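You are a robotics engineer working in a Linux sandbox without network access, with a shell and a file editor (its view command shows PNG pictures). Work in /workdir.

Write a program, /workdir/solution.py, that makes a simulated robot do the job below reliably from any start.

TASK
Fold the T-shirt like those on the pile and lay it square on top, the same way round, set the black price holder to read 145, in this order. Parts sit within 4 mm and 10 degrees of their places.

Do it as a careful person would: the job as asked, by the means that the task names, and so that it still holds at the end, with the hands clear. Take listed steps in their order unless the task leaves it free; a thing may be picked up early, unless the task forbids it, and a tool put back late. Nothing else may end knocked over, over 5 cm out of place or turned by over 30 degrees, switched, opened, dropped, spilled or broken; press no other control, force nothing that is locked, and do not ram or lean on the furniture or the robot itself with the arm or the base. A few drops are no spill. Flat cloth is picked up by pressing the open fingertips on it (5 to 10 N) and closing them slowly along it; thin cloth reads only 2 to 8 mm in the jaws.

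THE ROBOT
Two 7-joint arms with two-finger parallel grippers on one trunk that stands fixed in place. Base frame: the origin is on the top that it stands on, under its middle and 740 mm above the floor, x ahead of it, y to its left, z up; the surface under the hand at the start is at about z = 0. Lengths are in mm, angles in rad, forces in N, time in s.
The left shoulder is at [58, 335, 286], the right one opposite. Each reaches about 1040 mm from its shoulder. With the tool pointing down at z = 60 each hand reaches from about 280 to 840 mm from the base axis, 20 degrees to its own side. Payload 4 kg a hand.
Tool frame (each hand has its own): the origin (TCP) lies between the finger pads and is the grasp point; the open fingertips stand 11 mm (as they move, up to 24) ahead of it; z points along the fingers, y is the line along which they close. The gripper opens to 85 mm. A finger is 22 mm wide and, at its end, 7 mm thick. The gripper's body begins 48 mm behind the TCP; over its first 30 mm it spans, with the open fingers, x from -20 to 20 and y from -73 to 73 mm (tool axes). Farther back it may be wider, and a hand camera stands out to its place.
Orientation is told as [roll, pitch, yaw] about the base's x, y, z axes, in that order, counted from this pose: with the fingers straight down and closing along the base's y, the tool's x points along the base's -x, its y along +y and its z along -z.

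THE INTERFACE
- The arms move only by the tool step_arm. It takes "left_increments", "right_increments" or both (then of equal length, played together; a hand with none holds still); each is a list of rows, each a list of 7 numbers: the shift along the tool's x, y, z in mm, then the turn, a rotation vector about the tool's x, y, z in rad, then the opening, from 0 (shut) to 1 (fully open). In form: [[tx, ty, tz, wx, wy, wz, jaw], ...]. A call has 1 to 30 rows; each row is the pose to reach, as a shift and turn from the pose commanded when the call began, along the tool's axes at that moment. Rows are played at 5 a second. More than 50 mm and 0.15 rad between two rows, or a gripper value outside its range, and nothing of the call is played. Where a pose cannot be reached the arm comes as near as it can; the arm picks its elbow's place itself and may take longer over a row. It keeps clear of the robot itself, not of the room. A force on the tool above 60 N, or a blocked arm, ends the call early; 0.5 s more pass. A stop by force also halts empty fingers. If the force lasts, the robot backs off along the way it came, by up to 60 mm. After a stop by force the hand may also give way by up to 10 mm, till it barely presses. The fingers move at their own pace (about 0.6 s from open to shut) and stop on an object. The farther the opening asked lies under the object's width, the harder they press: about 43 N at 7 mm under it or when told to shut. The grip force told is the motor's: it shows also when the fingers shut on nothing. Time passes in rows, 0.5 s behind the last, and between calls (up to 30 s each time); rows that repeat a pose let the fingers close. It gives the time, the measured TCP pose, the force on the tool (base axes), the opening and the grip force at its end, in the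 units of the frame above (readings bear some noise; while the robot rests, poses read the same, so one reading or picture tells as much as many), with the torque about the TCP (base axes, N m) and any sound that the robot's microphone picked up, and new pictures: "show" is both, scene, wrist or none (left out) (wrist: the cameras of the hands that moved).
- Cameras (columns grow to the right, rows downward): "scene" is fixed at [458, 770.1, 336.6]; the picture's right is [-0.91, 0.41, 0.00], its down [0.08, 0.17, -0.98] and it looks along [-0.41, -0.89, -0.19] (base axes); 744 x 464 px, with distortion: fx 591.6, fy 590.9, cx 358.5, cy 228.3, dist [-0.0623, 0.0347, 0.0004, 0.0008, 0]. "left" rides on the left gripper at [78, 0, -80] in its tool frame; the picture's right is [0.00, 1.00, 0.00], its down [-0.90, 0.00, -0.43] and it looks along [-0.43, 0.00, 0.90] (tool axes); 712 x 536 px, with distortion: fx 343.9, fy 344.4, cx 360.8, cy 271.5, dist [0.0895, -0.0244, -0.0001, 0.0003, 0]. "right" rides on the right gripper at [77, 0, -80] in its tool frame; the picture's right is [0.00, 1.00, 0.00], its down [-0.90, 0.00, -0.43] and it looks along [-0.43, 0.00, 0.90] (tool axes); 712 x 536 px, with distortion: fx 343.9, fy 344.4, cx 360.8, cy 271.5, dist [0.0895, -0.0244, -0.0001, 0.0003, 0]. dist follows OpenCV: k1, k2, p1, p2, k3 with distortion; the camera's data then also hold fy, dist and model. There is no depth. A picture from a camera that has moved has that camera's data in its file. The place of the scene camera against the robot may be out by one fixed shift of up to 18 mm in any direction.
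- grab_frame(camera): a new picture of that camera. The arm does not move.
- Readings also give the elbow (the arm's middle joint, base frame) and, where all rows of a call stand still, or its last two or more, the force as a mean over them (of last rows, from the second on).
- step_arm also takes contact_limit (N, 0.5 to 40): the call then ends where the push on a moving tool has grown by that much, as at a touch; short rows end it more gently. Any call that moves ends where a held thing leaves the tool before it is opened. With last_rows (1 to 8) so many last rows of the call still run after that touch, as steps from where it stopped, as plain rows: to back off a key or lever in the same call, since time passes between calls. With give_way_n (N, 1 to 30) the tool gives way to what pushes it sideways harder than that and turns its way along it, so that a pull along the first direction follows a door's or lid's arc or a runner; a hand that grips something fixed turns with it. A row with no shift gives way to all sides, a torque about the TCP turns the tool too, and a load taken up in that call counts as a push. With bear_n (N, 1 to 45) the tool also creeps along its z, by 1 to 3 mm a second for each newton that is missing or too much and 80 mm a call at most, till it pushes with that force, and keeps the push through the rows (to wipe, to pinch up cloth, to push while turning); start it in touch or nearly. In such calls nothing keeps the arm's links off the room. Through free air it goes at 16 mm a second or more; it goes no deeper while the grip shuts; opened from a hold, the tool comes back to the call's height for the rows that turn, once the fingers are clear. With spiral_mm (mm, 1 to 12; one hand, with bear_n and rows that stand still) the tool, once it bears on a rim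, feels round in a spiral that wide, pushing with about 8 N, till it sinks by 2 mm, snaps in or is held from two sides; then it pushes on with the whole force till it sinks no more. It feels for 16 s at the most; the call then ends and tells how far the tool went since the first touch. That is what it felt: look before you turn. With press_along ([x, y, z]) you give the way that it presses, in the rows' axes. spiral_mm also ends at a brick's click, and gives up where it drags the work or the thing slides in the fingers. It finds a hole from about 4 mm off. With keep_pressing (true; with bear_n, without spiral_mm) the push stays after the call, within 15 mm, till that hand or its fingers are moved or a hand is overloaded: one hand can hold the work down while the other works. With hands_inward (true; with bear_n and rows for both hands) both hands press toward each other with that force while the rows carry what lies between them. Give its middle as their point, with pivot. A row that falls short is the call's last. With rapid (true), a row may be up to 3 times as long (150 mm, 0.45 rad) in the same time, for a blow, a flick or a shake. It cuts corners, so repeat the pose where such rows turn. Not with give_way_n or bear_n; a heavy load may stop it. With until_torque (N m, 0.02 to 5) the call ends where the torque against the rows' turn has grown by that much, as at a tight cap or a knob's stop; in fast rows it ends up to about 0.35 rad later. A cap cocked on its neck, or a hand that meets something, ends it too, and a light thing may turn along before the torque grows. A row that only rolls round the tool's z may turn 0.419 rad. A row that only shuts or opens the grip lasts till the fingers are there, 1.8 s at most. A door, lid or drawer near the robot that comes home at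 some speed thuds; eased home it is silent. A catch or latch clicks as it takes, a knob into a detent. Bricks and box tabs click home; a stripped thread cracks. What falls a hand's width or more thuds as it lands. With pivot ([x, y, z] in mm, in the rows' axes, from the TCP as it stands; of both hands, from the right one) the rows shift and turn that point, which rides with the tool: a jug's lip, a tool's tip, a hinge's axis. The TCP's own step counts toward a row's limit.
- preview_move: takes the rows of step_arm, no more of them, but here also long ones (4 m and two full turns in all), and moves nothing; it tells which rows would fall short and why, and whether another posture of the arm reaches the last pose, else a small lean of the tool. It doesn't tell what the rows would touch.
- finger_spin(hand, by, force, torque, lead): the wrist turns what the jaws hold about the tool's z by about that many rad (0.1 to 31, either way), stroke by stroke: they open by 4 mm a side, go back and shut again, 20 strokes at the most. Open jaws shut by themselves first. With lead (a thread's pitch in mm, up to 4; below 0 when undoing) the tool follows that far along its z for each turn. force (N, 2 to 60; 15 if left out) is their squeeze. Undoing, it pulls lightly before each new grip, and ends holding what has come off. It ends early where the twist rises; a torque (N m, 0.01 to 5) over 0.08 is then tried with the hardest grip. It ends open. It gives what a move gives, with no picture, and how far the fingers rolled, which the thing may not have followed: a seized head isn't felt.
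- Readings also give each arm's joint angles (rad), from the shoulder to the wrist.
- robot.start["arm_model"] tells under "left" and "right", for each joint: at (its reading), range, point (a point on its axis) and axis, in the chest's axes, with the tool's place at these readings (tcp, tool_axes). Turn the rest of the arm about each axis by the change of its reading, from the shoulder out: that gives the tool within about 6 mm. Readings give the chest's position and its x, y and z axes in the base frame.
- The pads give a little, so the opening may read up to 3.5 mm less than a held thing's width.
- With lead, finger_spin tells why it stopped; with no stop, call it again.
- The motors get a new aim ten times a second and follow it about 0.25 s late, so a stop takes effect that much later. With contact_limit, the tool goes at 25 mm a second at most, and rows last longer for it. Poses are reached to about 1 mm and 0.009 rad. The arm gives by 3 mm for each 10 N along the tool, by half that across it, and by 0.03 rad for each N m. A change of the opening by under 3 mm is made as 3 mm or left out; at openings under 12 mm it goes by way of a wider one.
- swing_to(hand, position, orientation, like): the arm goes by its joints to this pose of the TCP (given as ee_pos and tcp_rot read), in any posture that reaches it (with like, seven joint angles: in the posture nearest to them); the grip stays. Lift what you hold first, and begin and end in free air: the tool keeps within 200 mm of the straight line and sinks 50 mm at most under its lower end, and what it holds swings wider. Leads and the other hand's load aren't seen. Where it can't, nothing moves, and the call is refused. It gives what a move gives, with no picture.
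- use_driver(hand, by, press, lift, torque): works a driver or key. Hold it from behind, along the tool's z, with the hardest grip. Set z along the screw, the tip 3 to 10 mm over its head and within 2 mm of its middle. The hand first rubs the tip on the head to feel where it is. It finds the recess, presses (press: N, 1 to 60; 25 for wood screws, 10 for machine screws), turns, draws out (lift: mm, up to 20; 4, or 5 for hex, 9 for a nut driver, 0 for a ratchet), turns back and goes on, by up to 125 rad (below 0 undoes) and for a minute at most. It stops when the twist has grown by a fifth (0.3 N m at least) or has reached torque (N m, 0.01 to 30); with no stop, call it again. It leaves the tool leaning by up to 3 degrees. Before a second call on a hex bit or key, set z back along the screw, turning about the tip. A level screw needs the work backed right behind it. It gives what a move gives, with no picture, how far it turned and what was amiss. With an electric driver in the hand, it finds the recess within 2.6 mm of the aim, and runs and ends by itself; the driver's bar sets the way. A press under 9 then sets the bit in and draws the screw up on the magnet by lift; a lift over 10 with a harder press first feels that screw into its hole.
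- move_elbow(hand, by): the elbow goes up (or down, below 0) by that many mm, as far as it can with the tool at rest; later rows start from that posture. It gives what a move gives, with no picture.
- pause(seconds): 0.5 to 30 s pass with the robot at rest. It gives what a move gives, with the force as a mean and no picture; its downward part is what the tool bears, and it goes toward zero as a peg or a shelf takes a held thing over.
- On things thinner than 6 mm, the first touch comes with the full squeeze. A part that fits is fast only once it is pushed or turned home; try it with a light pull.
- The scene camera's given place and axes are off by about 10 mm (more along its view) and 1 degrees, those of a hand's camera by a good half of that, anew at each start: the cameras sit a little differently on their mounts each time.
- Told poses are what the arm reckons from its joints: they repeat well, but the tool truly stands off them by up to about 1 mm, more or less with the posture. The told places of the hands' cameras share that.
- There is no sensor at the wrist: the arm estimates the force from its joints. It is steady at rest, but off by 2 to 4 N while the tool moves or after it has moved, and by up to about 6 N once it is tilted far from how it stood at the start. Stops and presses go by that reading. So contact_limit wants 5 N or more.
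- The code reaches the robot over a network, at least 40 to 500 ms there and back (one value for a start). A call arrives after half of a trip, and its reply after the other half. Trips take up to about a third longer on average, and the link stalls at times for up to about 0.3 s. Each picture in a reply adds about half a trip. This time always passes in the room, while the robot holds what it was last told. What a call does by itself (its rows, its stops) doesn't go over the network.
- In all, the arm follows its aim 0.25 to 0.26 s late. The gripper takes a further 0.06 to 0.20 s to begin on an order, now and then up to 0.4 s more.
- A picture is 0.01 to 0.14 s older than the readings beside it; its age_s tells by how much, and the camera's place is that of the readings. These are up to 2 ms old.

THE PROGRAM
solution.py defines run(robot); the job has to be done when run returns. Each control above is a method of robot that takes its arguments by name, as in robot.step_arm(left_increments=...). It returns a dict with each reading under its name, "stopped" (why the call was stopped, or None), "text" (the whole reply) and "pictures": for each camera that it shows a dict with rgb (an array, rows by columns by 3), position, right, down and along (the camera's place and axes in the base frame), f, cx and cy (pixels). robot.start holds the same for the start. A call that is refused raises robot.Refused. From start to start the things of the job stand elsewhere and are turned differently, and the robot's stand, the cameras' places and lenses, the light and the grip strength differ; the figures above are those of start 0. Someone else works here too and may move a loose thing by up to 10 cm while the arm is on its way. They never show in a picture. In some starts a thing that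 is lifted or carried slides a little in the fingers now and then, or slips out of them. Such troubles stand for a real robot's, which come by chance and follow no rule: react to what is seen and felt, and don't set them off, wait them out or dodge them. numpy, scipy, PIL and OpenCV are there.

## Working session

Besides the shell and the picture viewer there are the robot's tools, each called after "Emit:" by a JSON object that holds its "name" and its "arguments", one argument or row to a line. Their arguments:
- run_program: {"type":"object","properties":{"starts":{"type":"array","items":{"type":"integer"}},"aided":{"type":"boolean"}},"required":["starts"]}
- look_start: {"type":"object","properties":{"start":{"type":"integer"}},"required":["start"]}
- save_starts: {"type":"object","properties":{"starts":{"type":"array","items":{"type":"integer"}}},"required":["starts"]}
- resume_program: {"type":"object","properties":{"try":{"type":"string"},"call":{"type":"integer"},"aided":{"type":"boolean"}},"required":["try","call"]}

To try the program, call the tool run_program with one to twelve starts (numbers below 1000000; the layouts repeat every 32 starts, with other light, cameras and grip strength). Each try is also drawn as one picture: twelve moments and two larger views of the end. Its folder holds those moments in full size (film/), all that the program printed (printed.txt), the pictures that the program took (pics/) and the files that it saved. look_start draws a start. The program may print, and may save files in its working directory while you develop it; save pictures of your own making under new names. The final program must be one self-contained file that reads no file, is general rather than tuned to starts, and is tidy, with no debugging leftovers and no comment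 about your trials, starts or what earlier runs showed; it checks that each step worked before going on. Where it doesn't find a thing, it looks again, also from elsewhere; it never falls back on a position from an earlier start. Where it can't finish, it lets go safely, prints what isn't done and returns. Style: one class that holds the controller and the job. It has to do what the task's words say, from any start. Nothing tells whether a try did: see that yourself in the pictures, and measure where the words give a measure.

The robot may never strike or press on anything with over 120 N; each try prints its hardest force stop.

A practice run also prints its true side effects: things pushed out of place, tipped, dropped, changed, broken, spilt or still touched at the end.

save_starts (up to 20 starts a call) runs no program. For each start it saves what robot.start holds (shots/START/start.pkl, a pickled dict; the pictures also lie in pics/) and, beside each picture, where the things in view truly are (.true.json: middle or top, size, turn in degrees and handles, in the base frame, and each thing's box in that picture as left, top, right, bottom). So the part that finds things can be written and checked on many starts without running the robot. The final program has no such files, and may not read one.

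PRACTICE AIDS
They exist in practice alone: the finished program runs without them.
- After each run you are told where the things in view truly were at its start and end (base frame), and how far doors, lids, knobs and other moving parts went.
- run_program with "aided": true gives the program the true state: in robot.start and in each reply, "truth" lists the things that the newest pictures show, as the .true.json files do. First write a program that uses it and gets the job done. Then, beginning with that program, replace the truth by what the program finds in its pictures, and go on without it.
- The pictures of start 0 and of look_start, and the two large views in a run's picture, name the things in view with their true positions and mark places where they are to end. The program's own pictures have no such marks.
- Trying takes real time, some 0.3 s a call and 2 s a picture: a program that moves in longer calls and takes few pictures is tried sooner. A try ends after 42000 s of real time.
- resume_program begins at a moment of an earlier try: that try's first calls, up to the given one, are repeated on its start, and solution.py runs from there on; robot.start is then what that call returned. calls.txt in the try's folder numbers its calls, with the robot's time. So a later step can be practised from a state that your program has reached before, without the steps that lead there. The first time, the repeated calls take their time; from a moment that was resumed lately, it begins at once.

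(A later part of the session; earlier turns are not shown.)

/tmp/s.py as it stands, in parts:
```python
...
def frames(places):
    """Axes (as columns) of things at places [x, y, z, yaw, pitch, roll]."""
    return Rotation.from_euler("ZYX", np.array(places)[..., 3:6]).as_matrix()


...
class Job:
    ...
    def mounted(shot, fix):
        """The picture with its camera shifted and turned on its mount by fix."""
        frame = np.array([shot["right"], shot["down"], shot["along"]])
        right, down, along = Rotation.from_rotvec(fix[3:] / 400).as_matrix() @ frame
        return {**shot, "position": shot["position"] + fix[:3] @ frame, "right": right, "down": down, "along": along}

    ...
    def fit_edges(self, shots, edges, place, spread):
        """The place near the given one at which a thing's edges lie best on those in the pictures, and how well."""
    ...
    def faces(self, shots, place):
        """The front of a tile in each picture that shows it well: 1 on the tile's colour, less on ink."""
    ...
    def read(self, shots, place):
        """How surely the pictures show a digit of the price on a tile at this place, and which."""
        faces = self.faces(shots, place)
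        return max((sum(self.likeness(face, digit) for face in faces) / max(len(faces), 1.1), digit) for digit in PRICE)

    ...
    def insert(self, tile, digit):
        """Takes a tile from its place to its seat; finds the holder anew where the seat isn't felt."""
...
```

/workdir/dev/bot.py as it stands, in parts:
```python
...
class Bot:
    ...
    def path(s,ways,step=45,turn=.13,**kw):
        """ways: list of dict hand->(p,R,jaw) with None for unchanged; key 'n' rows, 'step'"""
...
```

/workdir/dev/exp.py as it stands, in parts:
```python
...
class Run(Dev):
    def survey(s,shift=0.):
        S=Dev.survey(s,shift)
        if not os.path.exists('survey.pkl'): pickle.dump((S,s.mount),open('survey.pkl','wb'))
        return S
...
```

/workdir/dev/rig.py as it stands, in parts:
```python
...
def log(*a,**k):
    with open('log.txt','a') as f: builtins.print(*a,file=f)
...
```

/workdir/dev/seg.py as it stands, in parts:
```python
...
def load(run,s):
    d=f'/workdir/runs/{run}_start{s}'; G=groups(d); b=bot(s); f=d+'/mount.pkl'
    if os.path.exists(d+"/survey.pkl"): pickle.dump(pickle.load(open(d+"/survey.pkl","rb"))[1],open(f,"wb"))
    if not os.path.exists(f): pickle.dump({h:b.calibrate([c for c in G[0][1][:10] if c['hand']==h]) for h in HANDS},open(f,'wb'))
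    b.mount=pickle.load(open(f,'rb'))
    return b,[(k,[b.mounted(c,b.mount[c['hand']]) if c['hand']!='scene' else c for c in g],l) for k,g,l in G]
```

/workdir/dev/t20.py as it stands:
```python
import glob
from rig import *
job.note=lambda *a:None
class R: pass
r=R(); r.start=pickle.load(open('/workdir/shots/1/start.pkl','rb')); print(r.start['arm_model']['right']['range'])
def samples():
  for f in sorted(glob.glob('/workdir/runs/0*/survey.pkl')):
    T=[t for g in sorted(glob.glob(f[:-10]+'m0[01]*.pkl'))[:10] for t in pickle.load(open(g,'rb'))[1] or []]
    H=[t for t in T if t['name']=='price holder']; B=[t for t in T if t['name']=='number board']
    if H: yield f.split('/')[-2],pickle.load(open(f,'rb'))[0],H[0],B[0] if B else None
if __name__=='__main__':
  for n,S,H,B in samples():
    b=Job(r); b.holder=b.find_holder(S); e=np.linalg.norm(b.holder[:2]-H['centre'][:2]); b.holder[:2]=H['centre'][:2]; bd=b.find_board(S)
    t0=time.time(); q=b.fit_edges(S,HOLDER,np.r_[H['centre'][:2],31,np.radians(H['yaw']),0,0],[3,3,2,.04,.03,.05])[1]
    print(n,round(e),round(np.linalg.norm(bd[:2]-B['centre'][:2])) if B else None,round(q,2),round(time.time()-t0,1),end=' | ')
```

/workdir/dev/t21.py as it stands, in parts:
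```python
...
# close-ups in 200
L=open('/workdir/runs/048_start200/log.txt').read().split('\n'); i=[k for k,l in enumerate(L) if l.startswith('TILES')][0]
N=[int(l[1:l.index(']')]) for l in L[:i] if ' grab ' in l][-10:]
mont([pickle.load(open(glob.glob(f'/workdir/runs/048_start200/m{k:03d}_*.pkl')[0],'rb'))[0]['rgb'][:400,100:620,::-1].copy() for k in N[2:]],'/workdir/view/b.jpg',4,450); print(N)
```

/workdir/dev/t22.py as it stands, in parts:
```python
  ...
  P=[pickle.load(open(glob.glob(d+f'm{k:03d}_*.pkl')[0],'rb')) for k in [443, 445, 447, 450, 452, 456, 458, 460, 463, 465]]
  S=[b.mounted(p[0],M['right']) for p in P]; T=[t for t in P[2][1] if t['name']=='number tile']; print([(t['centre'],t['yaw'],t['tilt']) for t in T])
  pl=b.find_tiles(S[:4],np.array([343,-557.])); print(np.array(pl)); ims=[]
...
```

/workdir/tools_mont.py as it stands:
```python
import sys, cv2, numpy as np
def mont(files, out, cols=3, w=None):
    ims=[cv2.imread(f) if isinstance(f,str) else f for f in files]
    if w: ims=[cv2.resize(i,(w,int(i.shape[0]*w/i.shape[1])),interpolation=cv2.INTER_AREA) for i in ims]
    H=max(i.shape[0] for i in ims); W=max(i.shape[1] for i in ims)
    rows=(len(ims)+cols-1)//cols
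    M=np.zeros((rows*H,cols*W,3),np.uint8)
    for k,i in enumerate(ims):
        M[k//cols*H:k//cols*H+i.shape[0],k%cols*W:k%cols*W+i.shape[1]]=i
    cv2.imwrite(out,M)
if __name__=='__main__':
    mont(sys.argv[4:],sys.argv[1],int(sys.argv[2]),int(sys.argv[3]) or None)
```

View /workdir/view/a.jpg

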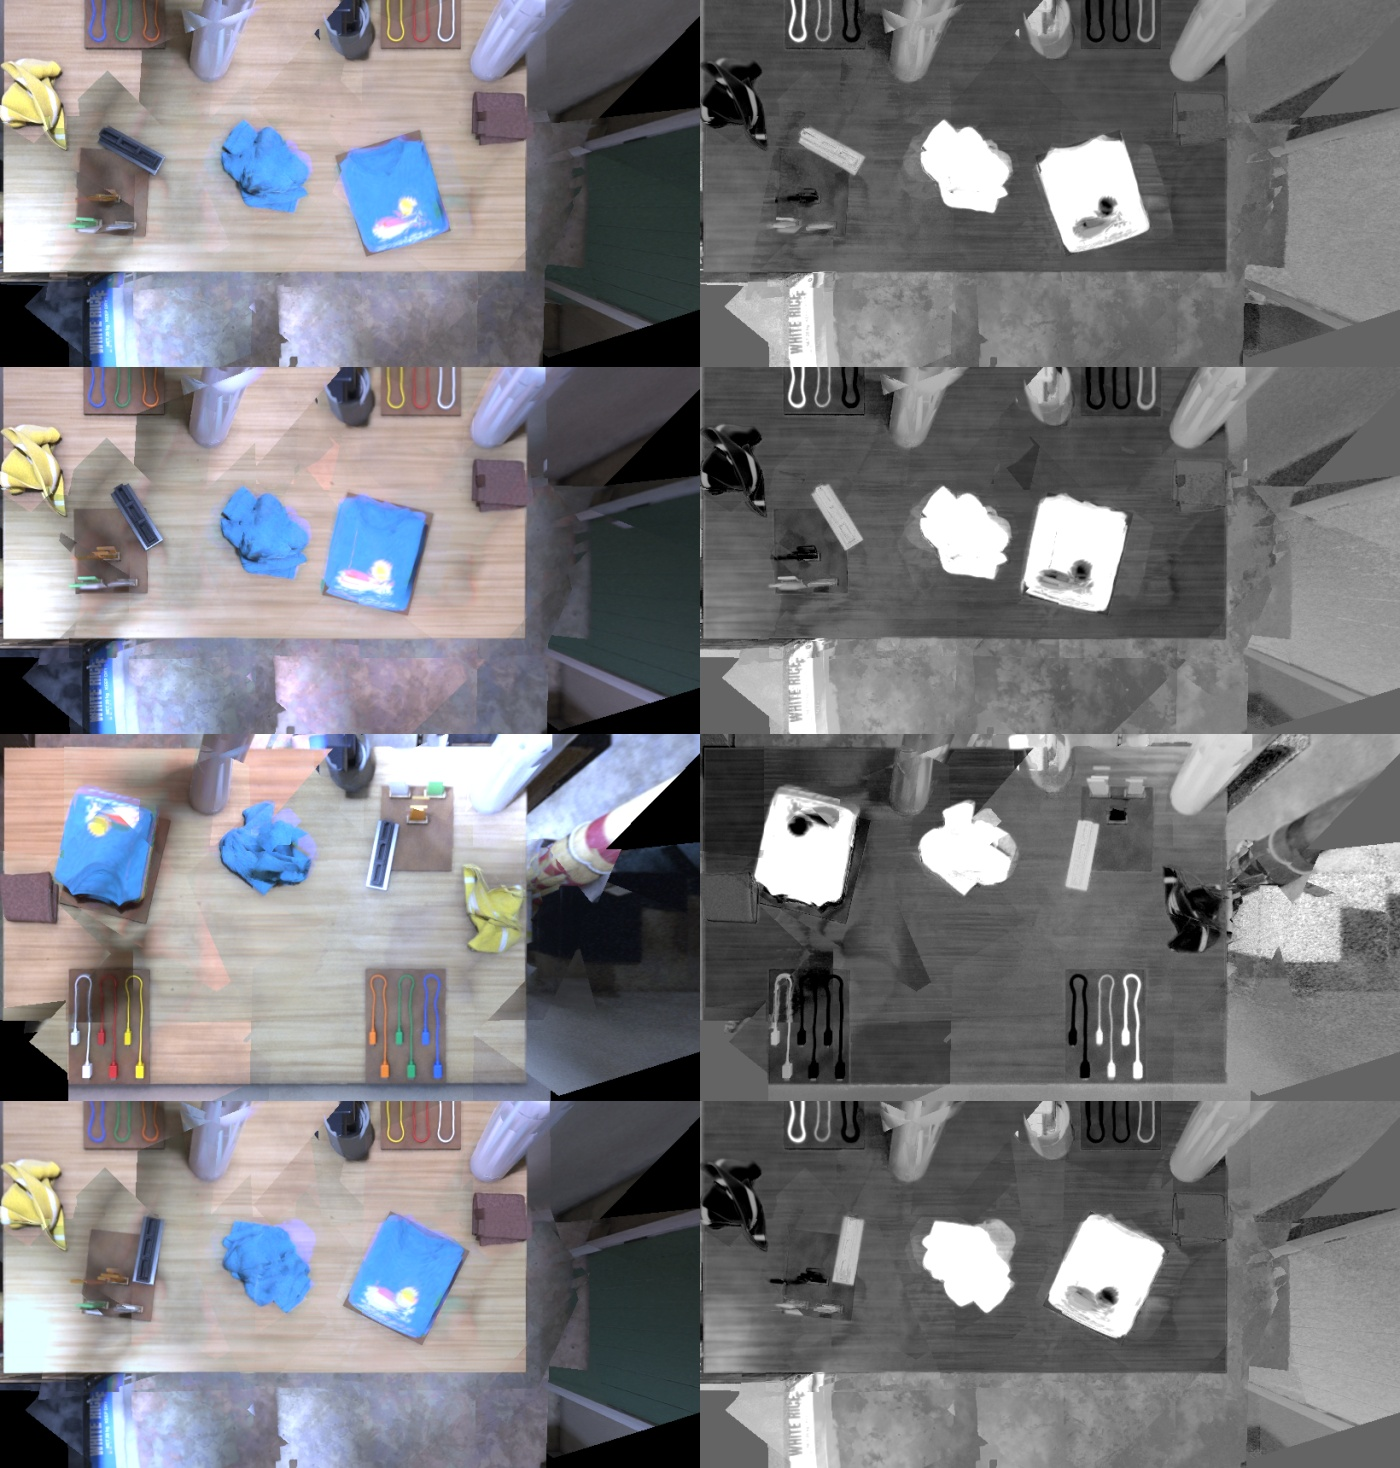

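View /workdir/view/b.jpg

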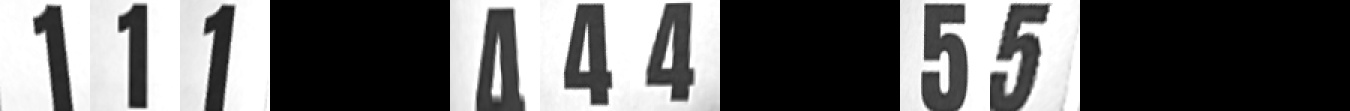

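```bash
cd /workdir/dev && cat > t23.py <<'E'
from t20 import *
sys.path.insert(0,'..')
from tools_mont import mont
def tile_sets():
  for d in sorted(glob.glob('/workdir/runs/04[48]_*')):
    L=open(d+'/log.txt').read().split('\n'); I=[k for k,l in enumerate(L) if l.startswith('TILES')]
    if not I: continue
    h=[k for k,l in enumerate(L[:I[0]]) if l.startswith('HOLDER')][-1]
    N=[int(l[1:l.index(']')]) for l in L[h:I[0]] if ' grab ' in l]; M=pickle.load(open(d+'/survey.pkl','rb'))[1]
    F=[glob.glob(d+f'/m{k:03d}_*.pkl')[0] for k in N]; P=[pickle.load(open(f,'rb')) for f in F]
    T=[t for p in P[:4] for t in p[1] if t['name']=='number tile']; T=list({tuple(t['centre']):t for t in T}.values())
    yield d[-8:],[Job.mounted(p[0],M[f.split('_')[-1][:-4]]) for p,f in zip(P,F)],T
if __name__=='__main__':
  b=Job(r); acc={g:[] for g in PRICE}
  for n,S,T in tile_sets():
    out=[]
    for t in T:
        p=np.r_[t['centre'][:2],64,np.radians(t['yaw']),0,0]
        if t['tilt']>5: p[0]-=8
        p,q=b.fit_edges(S[:4],TILE,p,[2,2,.5,.05,.001,.001]); p2,q2=b.fit_edges(S[:4],TILE,p,[1,1,.5,.02,.001,.15])
        mid=p2[:3]-29*frames(p2)[:,2]; out.append(f"{t['tilt']}/{np.degrees(p2[5]):.0f} e{(mid-t['centre']).round(1)} {q:.2f}>{q2:.2f}")
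        s,g=b.read(S,p2)
        if s>.7: acc[g]+=b.faces(S,p2)
    print(n,*out)
  pickle.dump(acc,open('faces.pkl','wb')); ims=[]
  for g in PRICE:
    m=cv2.resize((np.median(acc[g],0)*255).astype(np.uint8),None,fx=8,fy=8); m=cv2.cvtColor(m,cv2.COLOR_GRAY2BGR)
    for k in range(0,600,80): cv2.line(m,(k,0),(k,600),(0,0,255)); cv2.line(m,(0,k),(480,k),(0,0,255))
    ims.append(m)
  mont(ims,'/workdir/view/a.jpg',3,480)
E
python3 t23.py
```

```text
[[-3.05433, 3.05433], [-2.19911, 2.19911], [-3.05433, 3.05433], [0.03491, 2.53073], [-3.05433, 3.05433], [-2.04204, 2.04204], [-3.05433, 3.05433]]
start128 0/9 e[5.5 0.6 1.6] 0.53>0.54 0/0 e[0.3 0.4 1.2] 0.61>0.62 0/5 e[3.4 1.3 1.2] 0.52>0.52
start131 0/0 e[-0.2 -1.1  0.4] 0.62>0.62 0/-0 e[-0.3 -0.1  0.1] 0.68>0.68 0/-0 e[ 0.1 -0.1  0.2] 0.58>0.58
start136 0/-0 e[1.2 0.6 0.6] 0.58>0.58 0/-1 e[1.5 0.4 0.8] 0.69>0.69 0/-1 e[1.2 0.5 0.5] 0.57>0.57
start138 0/-0 e[-0.9 -0.3  0.6] 0.53>0.53 0/-2 e[ 0.4 -0.4  0.6] 0.67>0.68 0/1 e[-1.7  0.1  0.5] 0.54>0.54
start143 0/10 e[-4.2 -0.   0.1] 0.54>0.53 0/-1 e[ 2.   0.6 -0.1] 0.68>0.69 0/-0 e[ 1.1  0.3 -0.2] 0.53>0.53
start149 0/-0 e[-0.2  0.3  0.8] 0.58>0.58 0/-0 e[-0.5  1.2  0.8] 0.64>0.64 0/-1 e[-0.6  1.3  0.9] 0.55>0.55
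start192 0/10 e[ 5.5 -0.1  0.6] 0.59>0.58 0/-0 e[1.  0.5 0.2] 0.66>0.66 0/-0 e[1.7 0.3 0.3] 0.58>0.58
start195 0/-0 e[0.8 0.5 1. ] 0.56>0.55 0/-0 e[0.5 1.1 0.7] 0.62>0.62 0/7 e[5.  1.6 0.8] 0.51>0.51
start200 14/-16 e[ 0.  -0.5  0.5] 0.55>0.65 14/-15 e[-0.5 -0.2  0.3] 0.64>0.66 14/-17 e[ 0.1 -0.2  0.1] 0.59>0.65
start203 0/1 e[-0.9  0.4  1. ] 0.52>0.52 0/1 e[-1.1  0.8  1.1] 0.61>0.61 0/-1 e[0.5 1.  1. ] 0.48>0.49
start207 0/0 e[-1.   0.5  1.4] 0.59>0.59 0/2 e[-0.8  0.4  1.4] 0.69>0.70 0/0 e[-0.6  0.4  0.7] 0.55>0.55
start210 0/-1 e[ 0.6 -1.   0.7] 0.53>0.53 0/-2 e[ 1.4 -0.4  0.6] 0.68>0.69 0/1 e[ 0.1 -1.7  0.4] 0.52>0.52
start212 0/0 e[0.8 0.9 0.4] 0.51>0.51 0/-2 e[ 2.4 -0.1  0.6] 0.63>0.63 0/0 e[1.3 0.6 0.1] 0.52>0.52
start214 0/-1 e[ 0.3 -0.2  1.2] 0.57>0.57 0/-2 e[ 0.1 -0.3  1. ] 0.70>0.70 0/0 e[-1.1 -0.1  1.3] 0.57>0.57
start217 0/-1 e[0.9 0.8 0.6] 0.51>0.51 0/-2 e[ 1.7 -0.3  0.3] 0.69>0.70 0/-0 e[ 0.5 -0.5 -0. ] 0.53>0.53
start221 0/-0 e[-0.4 -0.2  0.3] 0.60>0.60 0/-1 e[-0.1  0.2  0.3] 0.70>0.70 0/-0 e[-0.1 -0.3  0.3] 0.58>0.58
```

View /workdir/view/a.jpg

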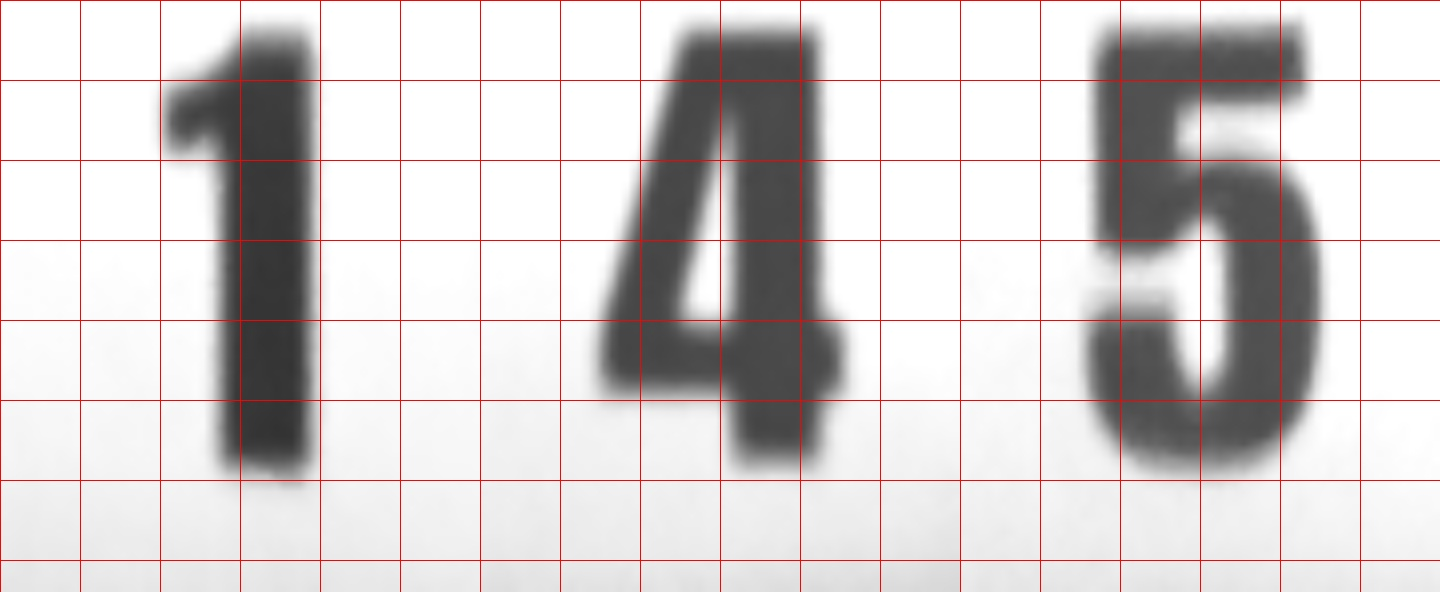

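```bash
cd /workdir && wc -l dev/job.py && sed -n 1,420p dev/job.py
```

```text
1367 dev/job.py
"""Folds a T-shirt onto its pile, then sets a price holder to 145."""
import itertools

import cv2
import numpy as np
from scipy.spatial.transform import Rotation

HANDS = ("left", "right")
OTHER = {"left": "right", "right": "left"}
SIDE = {"left": 1.0, "right": -1.0}
UP = np.array([0.0, 0.0, 1.0])

# The arm, in mm. The hand is a set of balls: place from the shut fingertips in tool axes, and radius.
TIP = 24.0
UPPER_ARM, FOREARM, WRIST = 420.8, 314.4, 309.5
HAND_BALLS = np.array([[0, 0, -275, 46], [0, 0, -215, 46], [0, 0, -160, 46], [0, 0, -115, 40],
                       [78, 28, -115, 24], [78, -28, -115, 24], [0, 44, -88, 24], [0, -44, -88, 24], [0, 28, -48, 17], [0, -28, -48, 17],
                       [0, 20, -14, 12], [0, -20, -14, 12]], float)
RADII = np.r_[np.full(9, 50.0), HAND_BALLS[:, 3]]
CAMERA, SIGHT = np.array([78.0, 0.0, -104.0]), np.array([-0.28, 0.0, 0.96])
SURVEY = {"left": [[380, 200, 380, -1.57, 0, 0], [350, 130, 300, -0.6, -0.1, 0.3], [430, 100, 340, 0, 0, 0],
                   [400, 100, 300, 0.8, 0.35, 0], [350, 120, 380, 1.57, 0, -0.1]],
          "right": [[330, -330, 400, -1.57, 0, 0.15], [330, -400, 300, -0.6, -0.1, -0.3], [430, -480, 340, 0, 0, 0],
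                    [400, -420, 300, 0.8, 0.35, 0], [380, -400, 380, 1.57, 0, 0]]}
CELL = 2.0
GRID = np.stack(np.meshgrid(np.arange(-80, 780, CELL), np.arange(-820, 820, CELL), indexing="ij"), -1)

# Half of the flat shirt's outline, from the middle of its hem; half the sides of a folded one, and the pile's top.
HALF_SHIRT = np.array([[0, 153], [250, 153], [260, 190], [340, 235], [385, 135], [408, 65], [392, 0]], float)
SHIRT = np.r_[HALF_SHIRT, HALF_SHIRT[-2::-1] * [1, -1]]
NECKLINE = (0, 24, 50, 100), (402, 405, 413, 388)
FOLDED, PILE_TOP = np.array([114.5, 94.5]), 66.0
# The least shares of the sleeves, shoulders, collar and body that have to lie in place before folding.
FLAT = np.array([0.05, 0.05, 0.5, 0.5, 0.9, 0.86])
# The side creases' distance from the middle, and how far from the cross fold the packet is held.
CREASE, CLAMP = 86.0, 68.0
PILE_GRID = np.stack(np.meshgrid(np.arange(-160, 160.0), np.arange(-150, 150.0), indexing="ij"), -1)

PRICE = "145"
PITCH, SLOT_DEPTH, TILE_HEIGHT, TILE_TOP, TILE_GRIP = 48.0, 16.0, 58.0, 64.0, 26.0


def unit(v):
    v = np.asarray(v, float)
    return v / np.maximum(np.linalg.norm(v, axis=-1, keepdims=True), 1e-9)


def bearing(v):
    return np.arctan2(v[..., 1], v[..., 0])


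def heading(angle):
    return np.stack([np.cos(angle), np.sin(angle)], -1)


def across(v):
    return np.stack([-v[..., 1], v[..., 0]], -1)


def wrap(angle):
    return (angle + np.pi) % (2 * np.pi) - np.pi


def axes(pose):
    """Tool axes (as columns) of poses [x, y, z, yaw, lean, side lean].

    x, y, z is the point between the shut fingertips and yaw the side on which the camera
    stands. The fingers point down, leaning toward the camera's side and to the left of it.
    """
    pose = np.asarray(pose, float)
    flat = pose.reshape(-1, pose.shape[-1])
    zero = np.zeros(len(flat))
    turn = Rotation.from_rotvec(np.c_[zero, zero, flat[:, 3]]) * Rotation.from_rotvec(np.c_[flat[:, 5], -flat[:, 4], zero])
    return (turn.as_matrix() * [1, -1, -1]).reshape(pose.shape[:-1] + (3, 3))


def as_pose(tip, turn, about):
    """The pose with these tool axes whose yaw lies nearest to about."""
    z = turn[:, 2]
    lean = unit(z[:2]) * np.arccos(np.clip(-z[2], -1, 1))
    yaw = about + wrap(bearing(Rotation.from_rotvec([-lean[1], lean[0], 0]).apply(turn[:, 0])) - about)
    return np.r_[tip, yaw, lean @ heading(yaw), lean @ heading(yaw + np.pi / 2)]


def frames(places):
    """Axes (as columns) of things at places [x, y, z, yaw, pitch, roll]."""
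    return Rotation.from_euler("ZYX", np.array(places)[..., 3:6]).as_matrix()


def raised(flat, z):
    return np.concatenate([flat, np.broadcast_to(z, flat.shape[:-1])[..., None]], -1)


def placed(points, place):
    """Flat points of a thing at [x, y, turn], in the base frame."""
    points = np.asarray(points, float)
    return place[:2] + points[..., :1] * heading(place[2]) + points[..., 1:2] * across(heading(place[2]))


def local(points, place):
    off = np.asarray(points, float)[..., :2] - place[:2]
    return np.stack([off @ heading(place[2]), off @ across(heading(place[2]))], -1)


def is_blue(rgb):
    r, g, b = np.moveaxis(rgb.astype(np.float32), -1, 0)
    return (b > 1.25 * r + 4) & (g > 1.15 * r + 2) & (b < 1.75 * g + 4) & (g < 1.3 * b)


def patches(mask, least):
    """The mask's patches of at least so many square mm, filled, the largest first."""
    outlines = cv2.findContours(cv2.morphologyEx(mask.astype(np.uint8), cv2.MORPH_OPEN, np.ones((3, 3))), cv2.RETR_EXTERNAL, cv2.CHAIN_APPROX_NONE)[0]
    outlines = sorted((o for o in outlines if cv2.contourArea(o) * CELL ** 2 > least), key=cv2.contourArea, reverse=True)
    return [cv2.drawContours(np.zeros(mask.shape, np.uint8), [o], 0, 1, -1) > 0 for o in outlines]


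def blue_patches(rgb, least):
    """1 on the blue cloth in a picture or map, its print included, else 0."""
    blue = cv2.morphologyEx(is_blue(rgb).astype(np.uint8), cv2.MORPH_CLOSE, np.ones((7, 7)))
    return sum(patches(blue, least), np.zeros(blue.shape, np.float32))


def blurred(image, sigma):
    return cv2.GaussianBlur(image.astype(np.float32), (0, 0), sigma)


def ring(hx, hy, z, x=0.0):
    corners = np.array([[x - hx, -hy, z], [x + hx, -hy, z], [x + hx, hy, z], [x - hx, hy, z]], float)
    return np.stack([corners, np.roll(corners, -1, 0)], 1)


# Edges of the holder and of a tile, from the middle of their tops. A digit reads along x and faces -y.
HOLDER = np.concatenate([ring(78, 25, -23), ring(78, 25, -23), ring(75, 16, -18), ring(72, 10.5, 0)]
                        + [ring(19.6, 4.2, 0, x) for x in (-PITCH, 0, PITCH)])
TILE = np.concatenate([ring(18, 3, 0), ring(18, 3, 0), np.stack([ring(18, 3, 0)[:, 0], ring(18, 3, -38)[:, 0]], 1)])


def joined(*wishes):
    return {hand: [wish for part in wishes for wish in part[hand]] for hand in wishes[0]}


def aim(point, z, turn=0.0, lean=(0.0, 0.0), free=(0.3, 0.6, 0.5)):
    """A wish for the planner: the fingertips' place, the turn of the yaw since the wish before, the
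    lean in base axes, and how freely (rad) yaw, lean and side lean may differ from these."""
    return np.r_[point[:2], z, turn, lean, free]


def note(*a):
    pass


class Job:
    def __init__(self, robot):
        self.robot = robot
        self.now = robot.start
        chest = np.array(robot.start["chest position"], float)
        model = robot.start["arm_model"]
        self.shoulder = {h: chest + [*model[h]["point"][0][:2], model[h]["point"][1][2]] for h in HANDS}
        self.jaw = {h: 1.0 for h in HANDS}
        self.mount = {h: np.zeros(6) for h in HANDS}
        self.boxes = {"stand": (chest[0] - 40, chest[1], 0.0, 95, 75, 700)}
        self.wall = 2000.0

    # ------------------------------------------------------------------ moving

    def call(self, control, **arguments):
        reply = getattr(self.robot, control)(**arguments)
        if "left_ee_pos" in reply:
            self.now = reply
        return reply

    def tool(self, hand):
        turn = Rotation.from_euler("xyz", self.now[hand + "_tcp_rot"]).as_matrix() * [-1, 1, -1]
        return np.array(self.now[hand + "_ee_pos"], float), turn

    def pose(self, hand):
        tcp, turn = self.tool(hand)
        joints = self.now[hand + "_joint angles"]
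        about = -SIDE[hand] * (joints[0] + joints[2] * np.cos(joints[1]) + joints[6] + joints[4] * np.cos(joints[5]))
        return as_pose(tcp + TIP * turn[:, 2], turn, about)

    def rows(self, hand, track):
        tcp, turn = self.tool(hand)
        goal = axes(track)
        shift = (track[:, :3] - TIP * goal[:, :, 2] - tcp) @ turn
        return np.c_[shift, Rotation.from_matrix(turn.T @ goal).as_rotvec(), track[:, 6]].tolist()

    def move(self, *ways, speed=210.0, **options):
        """Moves through ways, each a dict from hand to pose, with the opening as a seventh number."""
        hands = [h for h in HANDS if any(h in way for way in ways)]
        at = {h: np.r_[self.pose(h), self.jaw[h]] for h in hands}
        track = {h: [] for h in hands}
        for way in ways:
            goal = {h: np.r_[way.get(h, ()), at[h][len(way.get(h, ())):]] for h in hands}
            count = 1
            for h in hands:
                change = goal[h] - at[h]
                turn = abs(change[3]) + np.linalg.norm(change[4:6])
                count = max(count, int(np.ceil(5 * max(np.linalg.norm(change[:3]) / speed, turn / 0.62))))
            for h in hands:
                track[h].extend(np.linspace(at[h], goal[h], count + 1)[1:])
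            at = goal
        for first in range(0, len(track[hands[0]]), 30):
            part = {h: np.array(track[h][first:first + 30]) for h in hands}
            reply = self.call("step_arm", **{h + "_increments": self.rows(h, part[h]) for h in hands}, **options)
            self.jaw.update({h: part[h][-1, 6] for h in hands})
            if reply["stopped"] or "out of reach" in reply["text"]:
                return False
        return True

    def grip(self, hands, opening, **options):
        return self.move({h: np.r_[self.pose(h), opening] for h in hands}, **options)

    # ------------------------------------------------------------------ planning

    def posture(self, hand, poses):
        """Elbow, wrist and tool axes with the elbow up, and how far the arm is stretched, bent and rolled."""
        turn = axes(poses)
        shoulder = self.shoulder[hand]
        wrist = poses[..., :3] - (WRIST + TIP) * turn[..., 2]
        span = np.linalg.norm(wrist - shoulder, axis=-1, keepdims=True)
        along = (wrist - shoulder) / span
        part = np.minimum((span ** 2 + UPPER_ARM ** 2 - FOREARM ** 2) / (2 * span), UPPER_ARM - 1)
        elbow = shoulder + along * part + unit(UP - along * along[..., 2:]) * np.sqrt(UPPER_ARM ** 2 - part ** 2)
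        forearm = np.einsum("...i,...ij->...j", unit(wrist - elbow), turn)
        about = poses[..., 3] - bearing(wrist - shoulder)
        roll = about + wrap(bearing(forearm) - about)
        return elbow, wrist, turn, span[..., 0], np.arccos(np.clip(forearm[..., 2], -1, 1)), roll

    def strain(self, poses):
        """By how much (mm) both arms' poses leave their reach or come too near to anything; zero is good."""
        found, balls = [], {}
        boxes = np.array(list(self.boxes.values()), float)
        for hand in HANDS:
            elbow, wrist, turn, span, bend, roll = self.posture(hand, poses[hand])
            shoulder, elbow, wrist = self.shoulder[hand], elbow[..., None, :], wrist[..., None, :]
            tool = poses[hand][..., None, :3] + np.einsum("...ij,kj->...ki", turn, HAND_BALLS[:, :3])
            balls[hand] = np.concatenate([shoulder + (elbow - shoulder) * np.linspace(0, 1, 5)[:, None],
                                          elbow + (wrist - elbow) * np.linspace(0.25, 1, 4)[:, None], tool], -2)
            found.append(np.stack([262 - span, span - 712, 200 * (bend - 1.93), 200 * (0.25 - bend), 200 * (abs(roll) - 2.7),
                                   150 - np.linalg.norm(wrist[..., 0, :2] - shoulder[:2], axis=-1)], -1))
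            found.append((HAND_BALLS[:, 3] + 6 - tool[..., 2])[..., :-2])
            found.append((balls[hand][..., 0] + RADII + 18 - self.wall)[..., 8:])
            for column in self.shoulder.values():
                off = tool - column
                off[..., 2] = np.maximum(off[..., 2], 0)
                found.append(HAND_BALLS[:, 3] + 66 - np.linalg.norm(off, axis=-1))
            off = tool[..., None, :2] - boxes[:, :2]
            out = np.stack([abs((off * heading(boxes[:, 2])).sum(-1)) - boxes[:, 3],
                            abs((off * across(heading(boxes[:, 2]))).sum(-1)) - boxes[:, 4], tool[..., 2:] - boxes[:, 5]], -1)
            distance = np.linalg.norm(np.maximum(out, 0), axis=-1) + np.minimum(out.max(-1), 0)
            found.append(HAND_BALLS[:, 3] + 8 - distance.min(-1))
        apart = np.linalg.norm(balls["left"][..., None, :] - balls["right"][..., None, :, :], axis=-1) - RADII - RADII[:, None]
        found.append(25 - apart.min(-1))
        return np.maximum(np.concatenate(found, -1), 0)

    def strain_of(self, hand, poses):
        """The worst strain in each of one hand's poses, with the other hand where it is."""
        return self.strain({hand: poses, OTHER[hand]: np.broadcast_to(self.pose(OTHER[hand]), poses.shape)}).max(-1)

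    def lean_to_reach(self, hand, points):
        """The least lean, straight from or to the shoulder, that brings each point within the arm's reach."""
        off, tilt = points[:, :3] - self.shoulder[hand], np.linspace(-1.3, 1.3, 27)[:, None]
        out = np.linalg.norm(off[:, :2], axis=1) - (WRIST + TIP) * np.sin(tilt)
        span = np.hypot(out, off[:, 2] + (WRIST + TIP) * np.cos(tilt))
        return unit(off[:, :2]) * tilt[(20 * abs(tilt) + np.max([0 * out, 265 - span, span - 710, 150 - out], 0)).argmin(0)]

    def plan(self, wishes, yaws=None):
        """Chooses the tool orientations for lists of wishes (see aim), one list a hand.

        A hand in yaws starts afresh at its first wish, with that yaw or the opposite one; any other goes on
        from where it is. Returns the cost, the worst strain and the ways.
        """
        yaws = yaws or {}
        hands = list(wishes)
        wish = np.array([wishes[h] for h in hands], float)
        here = {h: self.pose(h) for h in HANDS}
        starts = []
        for hand, first in zip(hands, wish[:, 0]):
            ahead = bearing(first[:3] - self.shoulder[hand])
            options = [here[hand][3]]
            if hand in yaws:
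                options = ahead + wrap(2 * (yaws[hand] - ahead)) / 2 + np.array([-np.pi, 0, np.pi])
                options = options[np.argsort(abs(options + wish[hands.index(hand), :, 3].sum() / 2 - ahead))[:2]]
            starts.append(options)

        def poses_of(x, start):
            change = x.reshape(len(x), len(hands), -1, 3) * wish[..., 6:]
            yaw = np.array(start)[:, None] + np.cumsum(wish[..., 3] + change[..., 0], -1)
            lean = np.stack([(wish[..., 4:6] * heading(yaw)).sum(-1), (wish[..., 4:6] * across(heading(yaw))).sum(-1)], -1)
            place = np.broadcast_to(wish[..., :3], yaw.shape + (3,))
            return np.concatenate([place, yaw[..., None], lean + change[..., 1:]], -1)

        def residuals(x, start):
            ways = poses_of(x, start)
            poses = {}
            for hand in HANDS:
                way = ways[:, hands.index(hand)] if hand in hands else np.broadcast_to(here[hand], ways[:, 0].shape)
                before = way[:, :1] if hand in yaws else np.broadcast_to(here[hand], way[:, :1].shape)
                poses[hand] = np.concatenate([way, (way + np.concatenate([before, way[:, :-1]], 1)) / 2], 1)
            smooth = np.diff(ways[..., 4:], axis=2).reshape(len(x), -1)
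            return np.c_[x, smooth, self.strain(poses).reshape(len(x), -1) / 3]

        best, reaching = None, np.array([self.lean_to_reach(h, points) for h, points in zip(hands, wish)])
        for start in itertools.product(*starts):
            facing = heading(np.array(start)[:, None] + np.cumsum(wish[..., 3], -1))
            x = np.stack([0 * facing[..., 0], (reaching * facing).sum(-1), (reaching * across(facing)).sum(-1)], -1)
            x = np.clip(x / wish[..., 6:], -2, 2).ravel()
            for _ in range(30):
                r = residuals(x + np.r_[np.zeros((1, len(x))), 1e-3 * np.eye(len(x))], start)
                slope = (r[1:] - r[0]) / 1e-3
                steps = np.array([np.linalg.solve(slope @ slope.T + damping * np.eye(len(x)), slope @ r[0]) for damping in (0, 10, 100, 1e3, 1e4)])
                steps /= np.maximum(1, 2.5 * abs(steps * wish[..., 6:].ravel()).max(1, keepdims=True))
                trials = x - np.concatenate([steps, 0.3 * steps, 0.1 * steps, 0 * steps[:1]])
                costs = (residuals(trials, start) ** 2).sum(1)
                x = trials[costs.argmin()]
                if costs.min() > 0.997 * costs[-1] - 0.01:
                    break
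            if best is None or costs.min() < best[0]:
                worst = 3 * residuals(x[None], start)[0, len(x) + 2 * wish[:, 1:, 0].size:].max()
                best = costs.min(), worst, [dict(zip(hands, way)) for way in poses_of(x[None], start)[0].swapaxes(0, 1)]
        return best

    def swing(self, hand, pose):
        """Goes by the joints to a pose, into the posture with the elbow up."""
        elbow, wrist, turn, _, bend, roll = self.posture(hand, pose)
        upper, forearm = unit(elbow - self.shoulder[hand]), unit(wrist - elbow)
        normal = unit(np.cross(upper, forearm))
        outward = heading(bearing(wrist - self.shoulder[hand]))
        like = [-SIDE[hand] * bearing(outward), np.arctan2(upper[:2] @ outward, upper[2]), 0, np.arccos(upper @ forearm),
                SIDE[hand] * np.arctan2(turn[:, 2] @ normal, turn[:, 2] @ np.cross(normal, forearm)), bend, -SIDE[hand] * roll]
        try:
            self.call("swing_to", hand=hand, position=(pose[:3] - TIP * turn[:, 2]).tolist(), like=[float(q) for q in like],
                      orientation=Rotation.from_matrix(turn * [-1, 1, -1]).as_euler("xyz").tolist())
        except self.robot.Refused:
            return False
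        return True

    def travel(self, goal):
        """Takes empty hands to poses through free air, and leaves their elbows up."""
        here = {h: self.pose(h) for h in HANDS}
        there = {h: goal.get(h, here[h])[:6] for h in HANDS}
        routes = [[there]] + [[{**here, h: there[h]}, there] for h in HANDS]
        for first, second in (HANDS, HANDS[::-1]):
            aside = np.r_[self.shoulder[first][:2] + [330, SIDE[first] * 60], 330, (here[first][3] + there[first][3]) / 2, 0, 0]
            routes.append([{first: aside, second: here[second]}, {first: aside, second: there[second]}, there])

        def cost(route):
            track = {h: np.concatenate([np.linspace(a[h], b[h], 9) for a, b in zip([here] + route, route)]) for h in HANDS}
            return self.strain(track).max() + 2 * len(route)

        above = {h: there[h] + [0, 0, max(0, 170 - there[h][2]), 0, 0, 0] for h in HANDS}
        routes += [[{h: above[h] if way[h] is there[h] else way[h] for h in HANDS} for way in route] + [there] for route in routes]
        route = min(routes, key=cost)
        if not self.move(*[{h: np.r_[way[h], goal.get(h, here[h])[6:]] for h in HANDS} for way in route]):
            for hand in goal:
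                self.swing(hand, there[hand])
        for hand in goal:
            if np.linalg.norm(self.posture(hand, self.pose(hand))[0] - self.now[hand + "_elbow"]) > 70:
                self.swing(hand, there[hand])

    # ------------------------------------------------------------------ cloth

    def holds(self, hands):
        return all(self.jaw[h] == 0 and self.now[h + "_finger_gap"] > 1.4 for h in hands)

    def pinch(self, way, opening):
        """Presses the open fingertips on cloth at the poses in way and shuts them slowly."""
        near = {h: np.r_[p[:3] - 8 * axes(p)[:, 2], p[3:6], opening] for h, p in way.items()}
        self.move({h: p + [0, 0, 22, 0, 0, 0, 0] for h, p in near.items()}, near)
        self.move(*[{h: self.pose(h) for h in way}] * 8, bear_n=8)
        self.move(*[{h: np.r_[self.pose(h), share * opening] for h in way} for share in (0.75, 0.5, 0.25, 0, 0)], bear_n=8)

    def plan_pick(self, grips, onward, z=0.0):
        """Plans pinches at grips (for each hand, a point and the way into the cloth) and the wishes after them."""
        wishes = {h: [aim(point, z + 80), aim(point, z, free=(0.05, 0.6, 0.05)), *onward[h]] for h, (point, inward) in grips.items()}
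        return self.plan(wishes, {h: bearing(inward) + np.pi / 2 for h, (_, inward) in grips.items()})

    def pick(self, grips, onward, opening=0.4, z=0.0):
        """Pinches the cloth at grips, a little farther in where the jaws come up empty."""
        plan = self.plan_pick(grips, onward, z)
        note("pick", plan)
        if plan[1] > 30:
            return False
        hover, down = plan[2][:2]
        self.travel({h: np.r_[pose, opening] for h, pose in hover.items()})
        for deeper in (0, 9, 20):
            empty = [h for h in grips if not self.holds([h])]
            if empty:
                if deeper:
                    self.move({h: np.r_[hover[h], opening] for h in empty})
                self.pinch({h: down[h] + np.r_[deeper * grips[h][1], 0, 0, 0, 0] for h in empty}, opening)
        return self.holds(grips)

    def carry(self, wishes, **options):
        plan = self.plan(wishes)
        note("carry", plan)
        self.move(*plan[2], **options)
        return self.holds(wishes)

    def drop(self, hands=HANDS):
        """Opens those of the hands that are shut and takes them up."""
        shut = [h for h in hands if self.jaw[h] == 0]
        if shut:
            self.grip(shut, 0.4)
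            self.carry({h: [aim(self.pose(h), self.pose(h)[2] + 90)] for h in shut})

    def put_down(self):
        """Lowers whatever cloth is still held onto the lane, and lets go."""
        holding = [h for h in HANDS if self.holds([h]) and self.pose(h)[2] > 130]
        self.drop([h for h in HANDS if not self.holds([h])])
        if len(holding) == 1:
            self.stand_by(OTHER[holding[0]])
        if holding:
            self.carry({h: [aim([x, self.lane + SIDE[h] * (120 * len(holding) - 120)], z) for x, z in ((400, self.pose(h)[2]), (330, 110))] for h in holding})
        self.drop()

    def clearance(self, point):
        """The lowest height at which fingertips pass over the things near a point."""
        return max([0] + [box[5] + 30 for box in self.boxes.values() if box[5] < 200 and (abs(local(point, np.array(box[:3]))) - box[3:5]).max() < 28])
```

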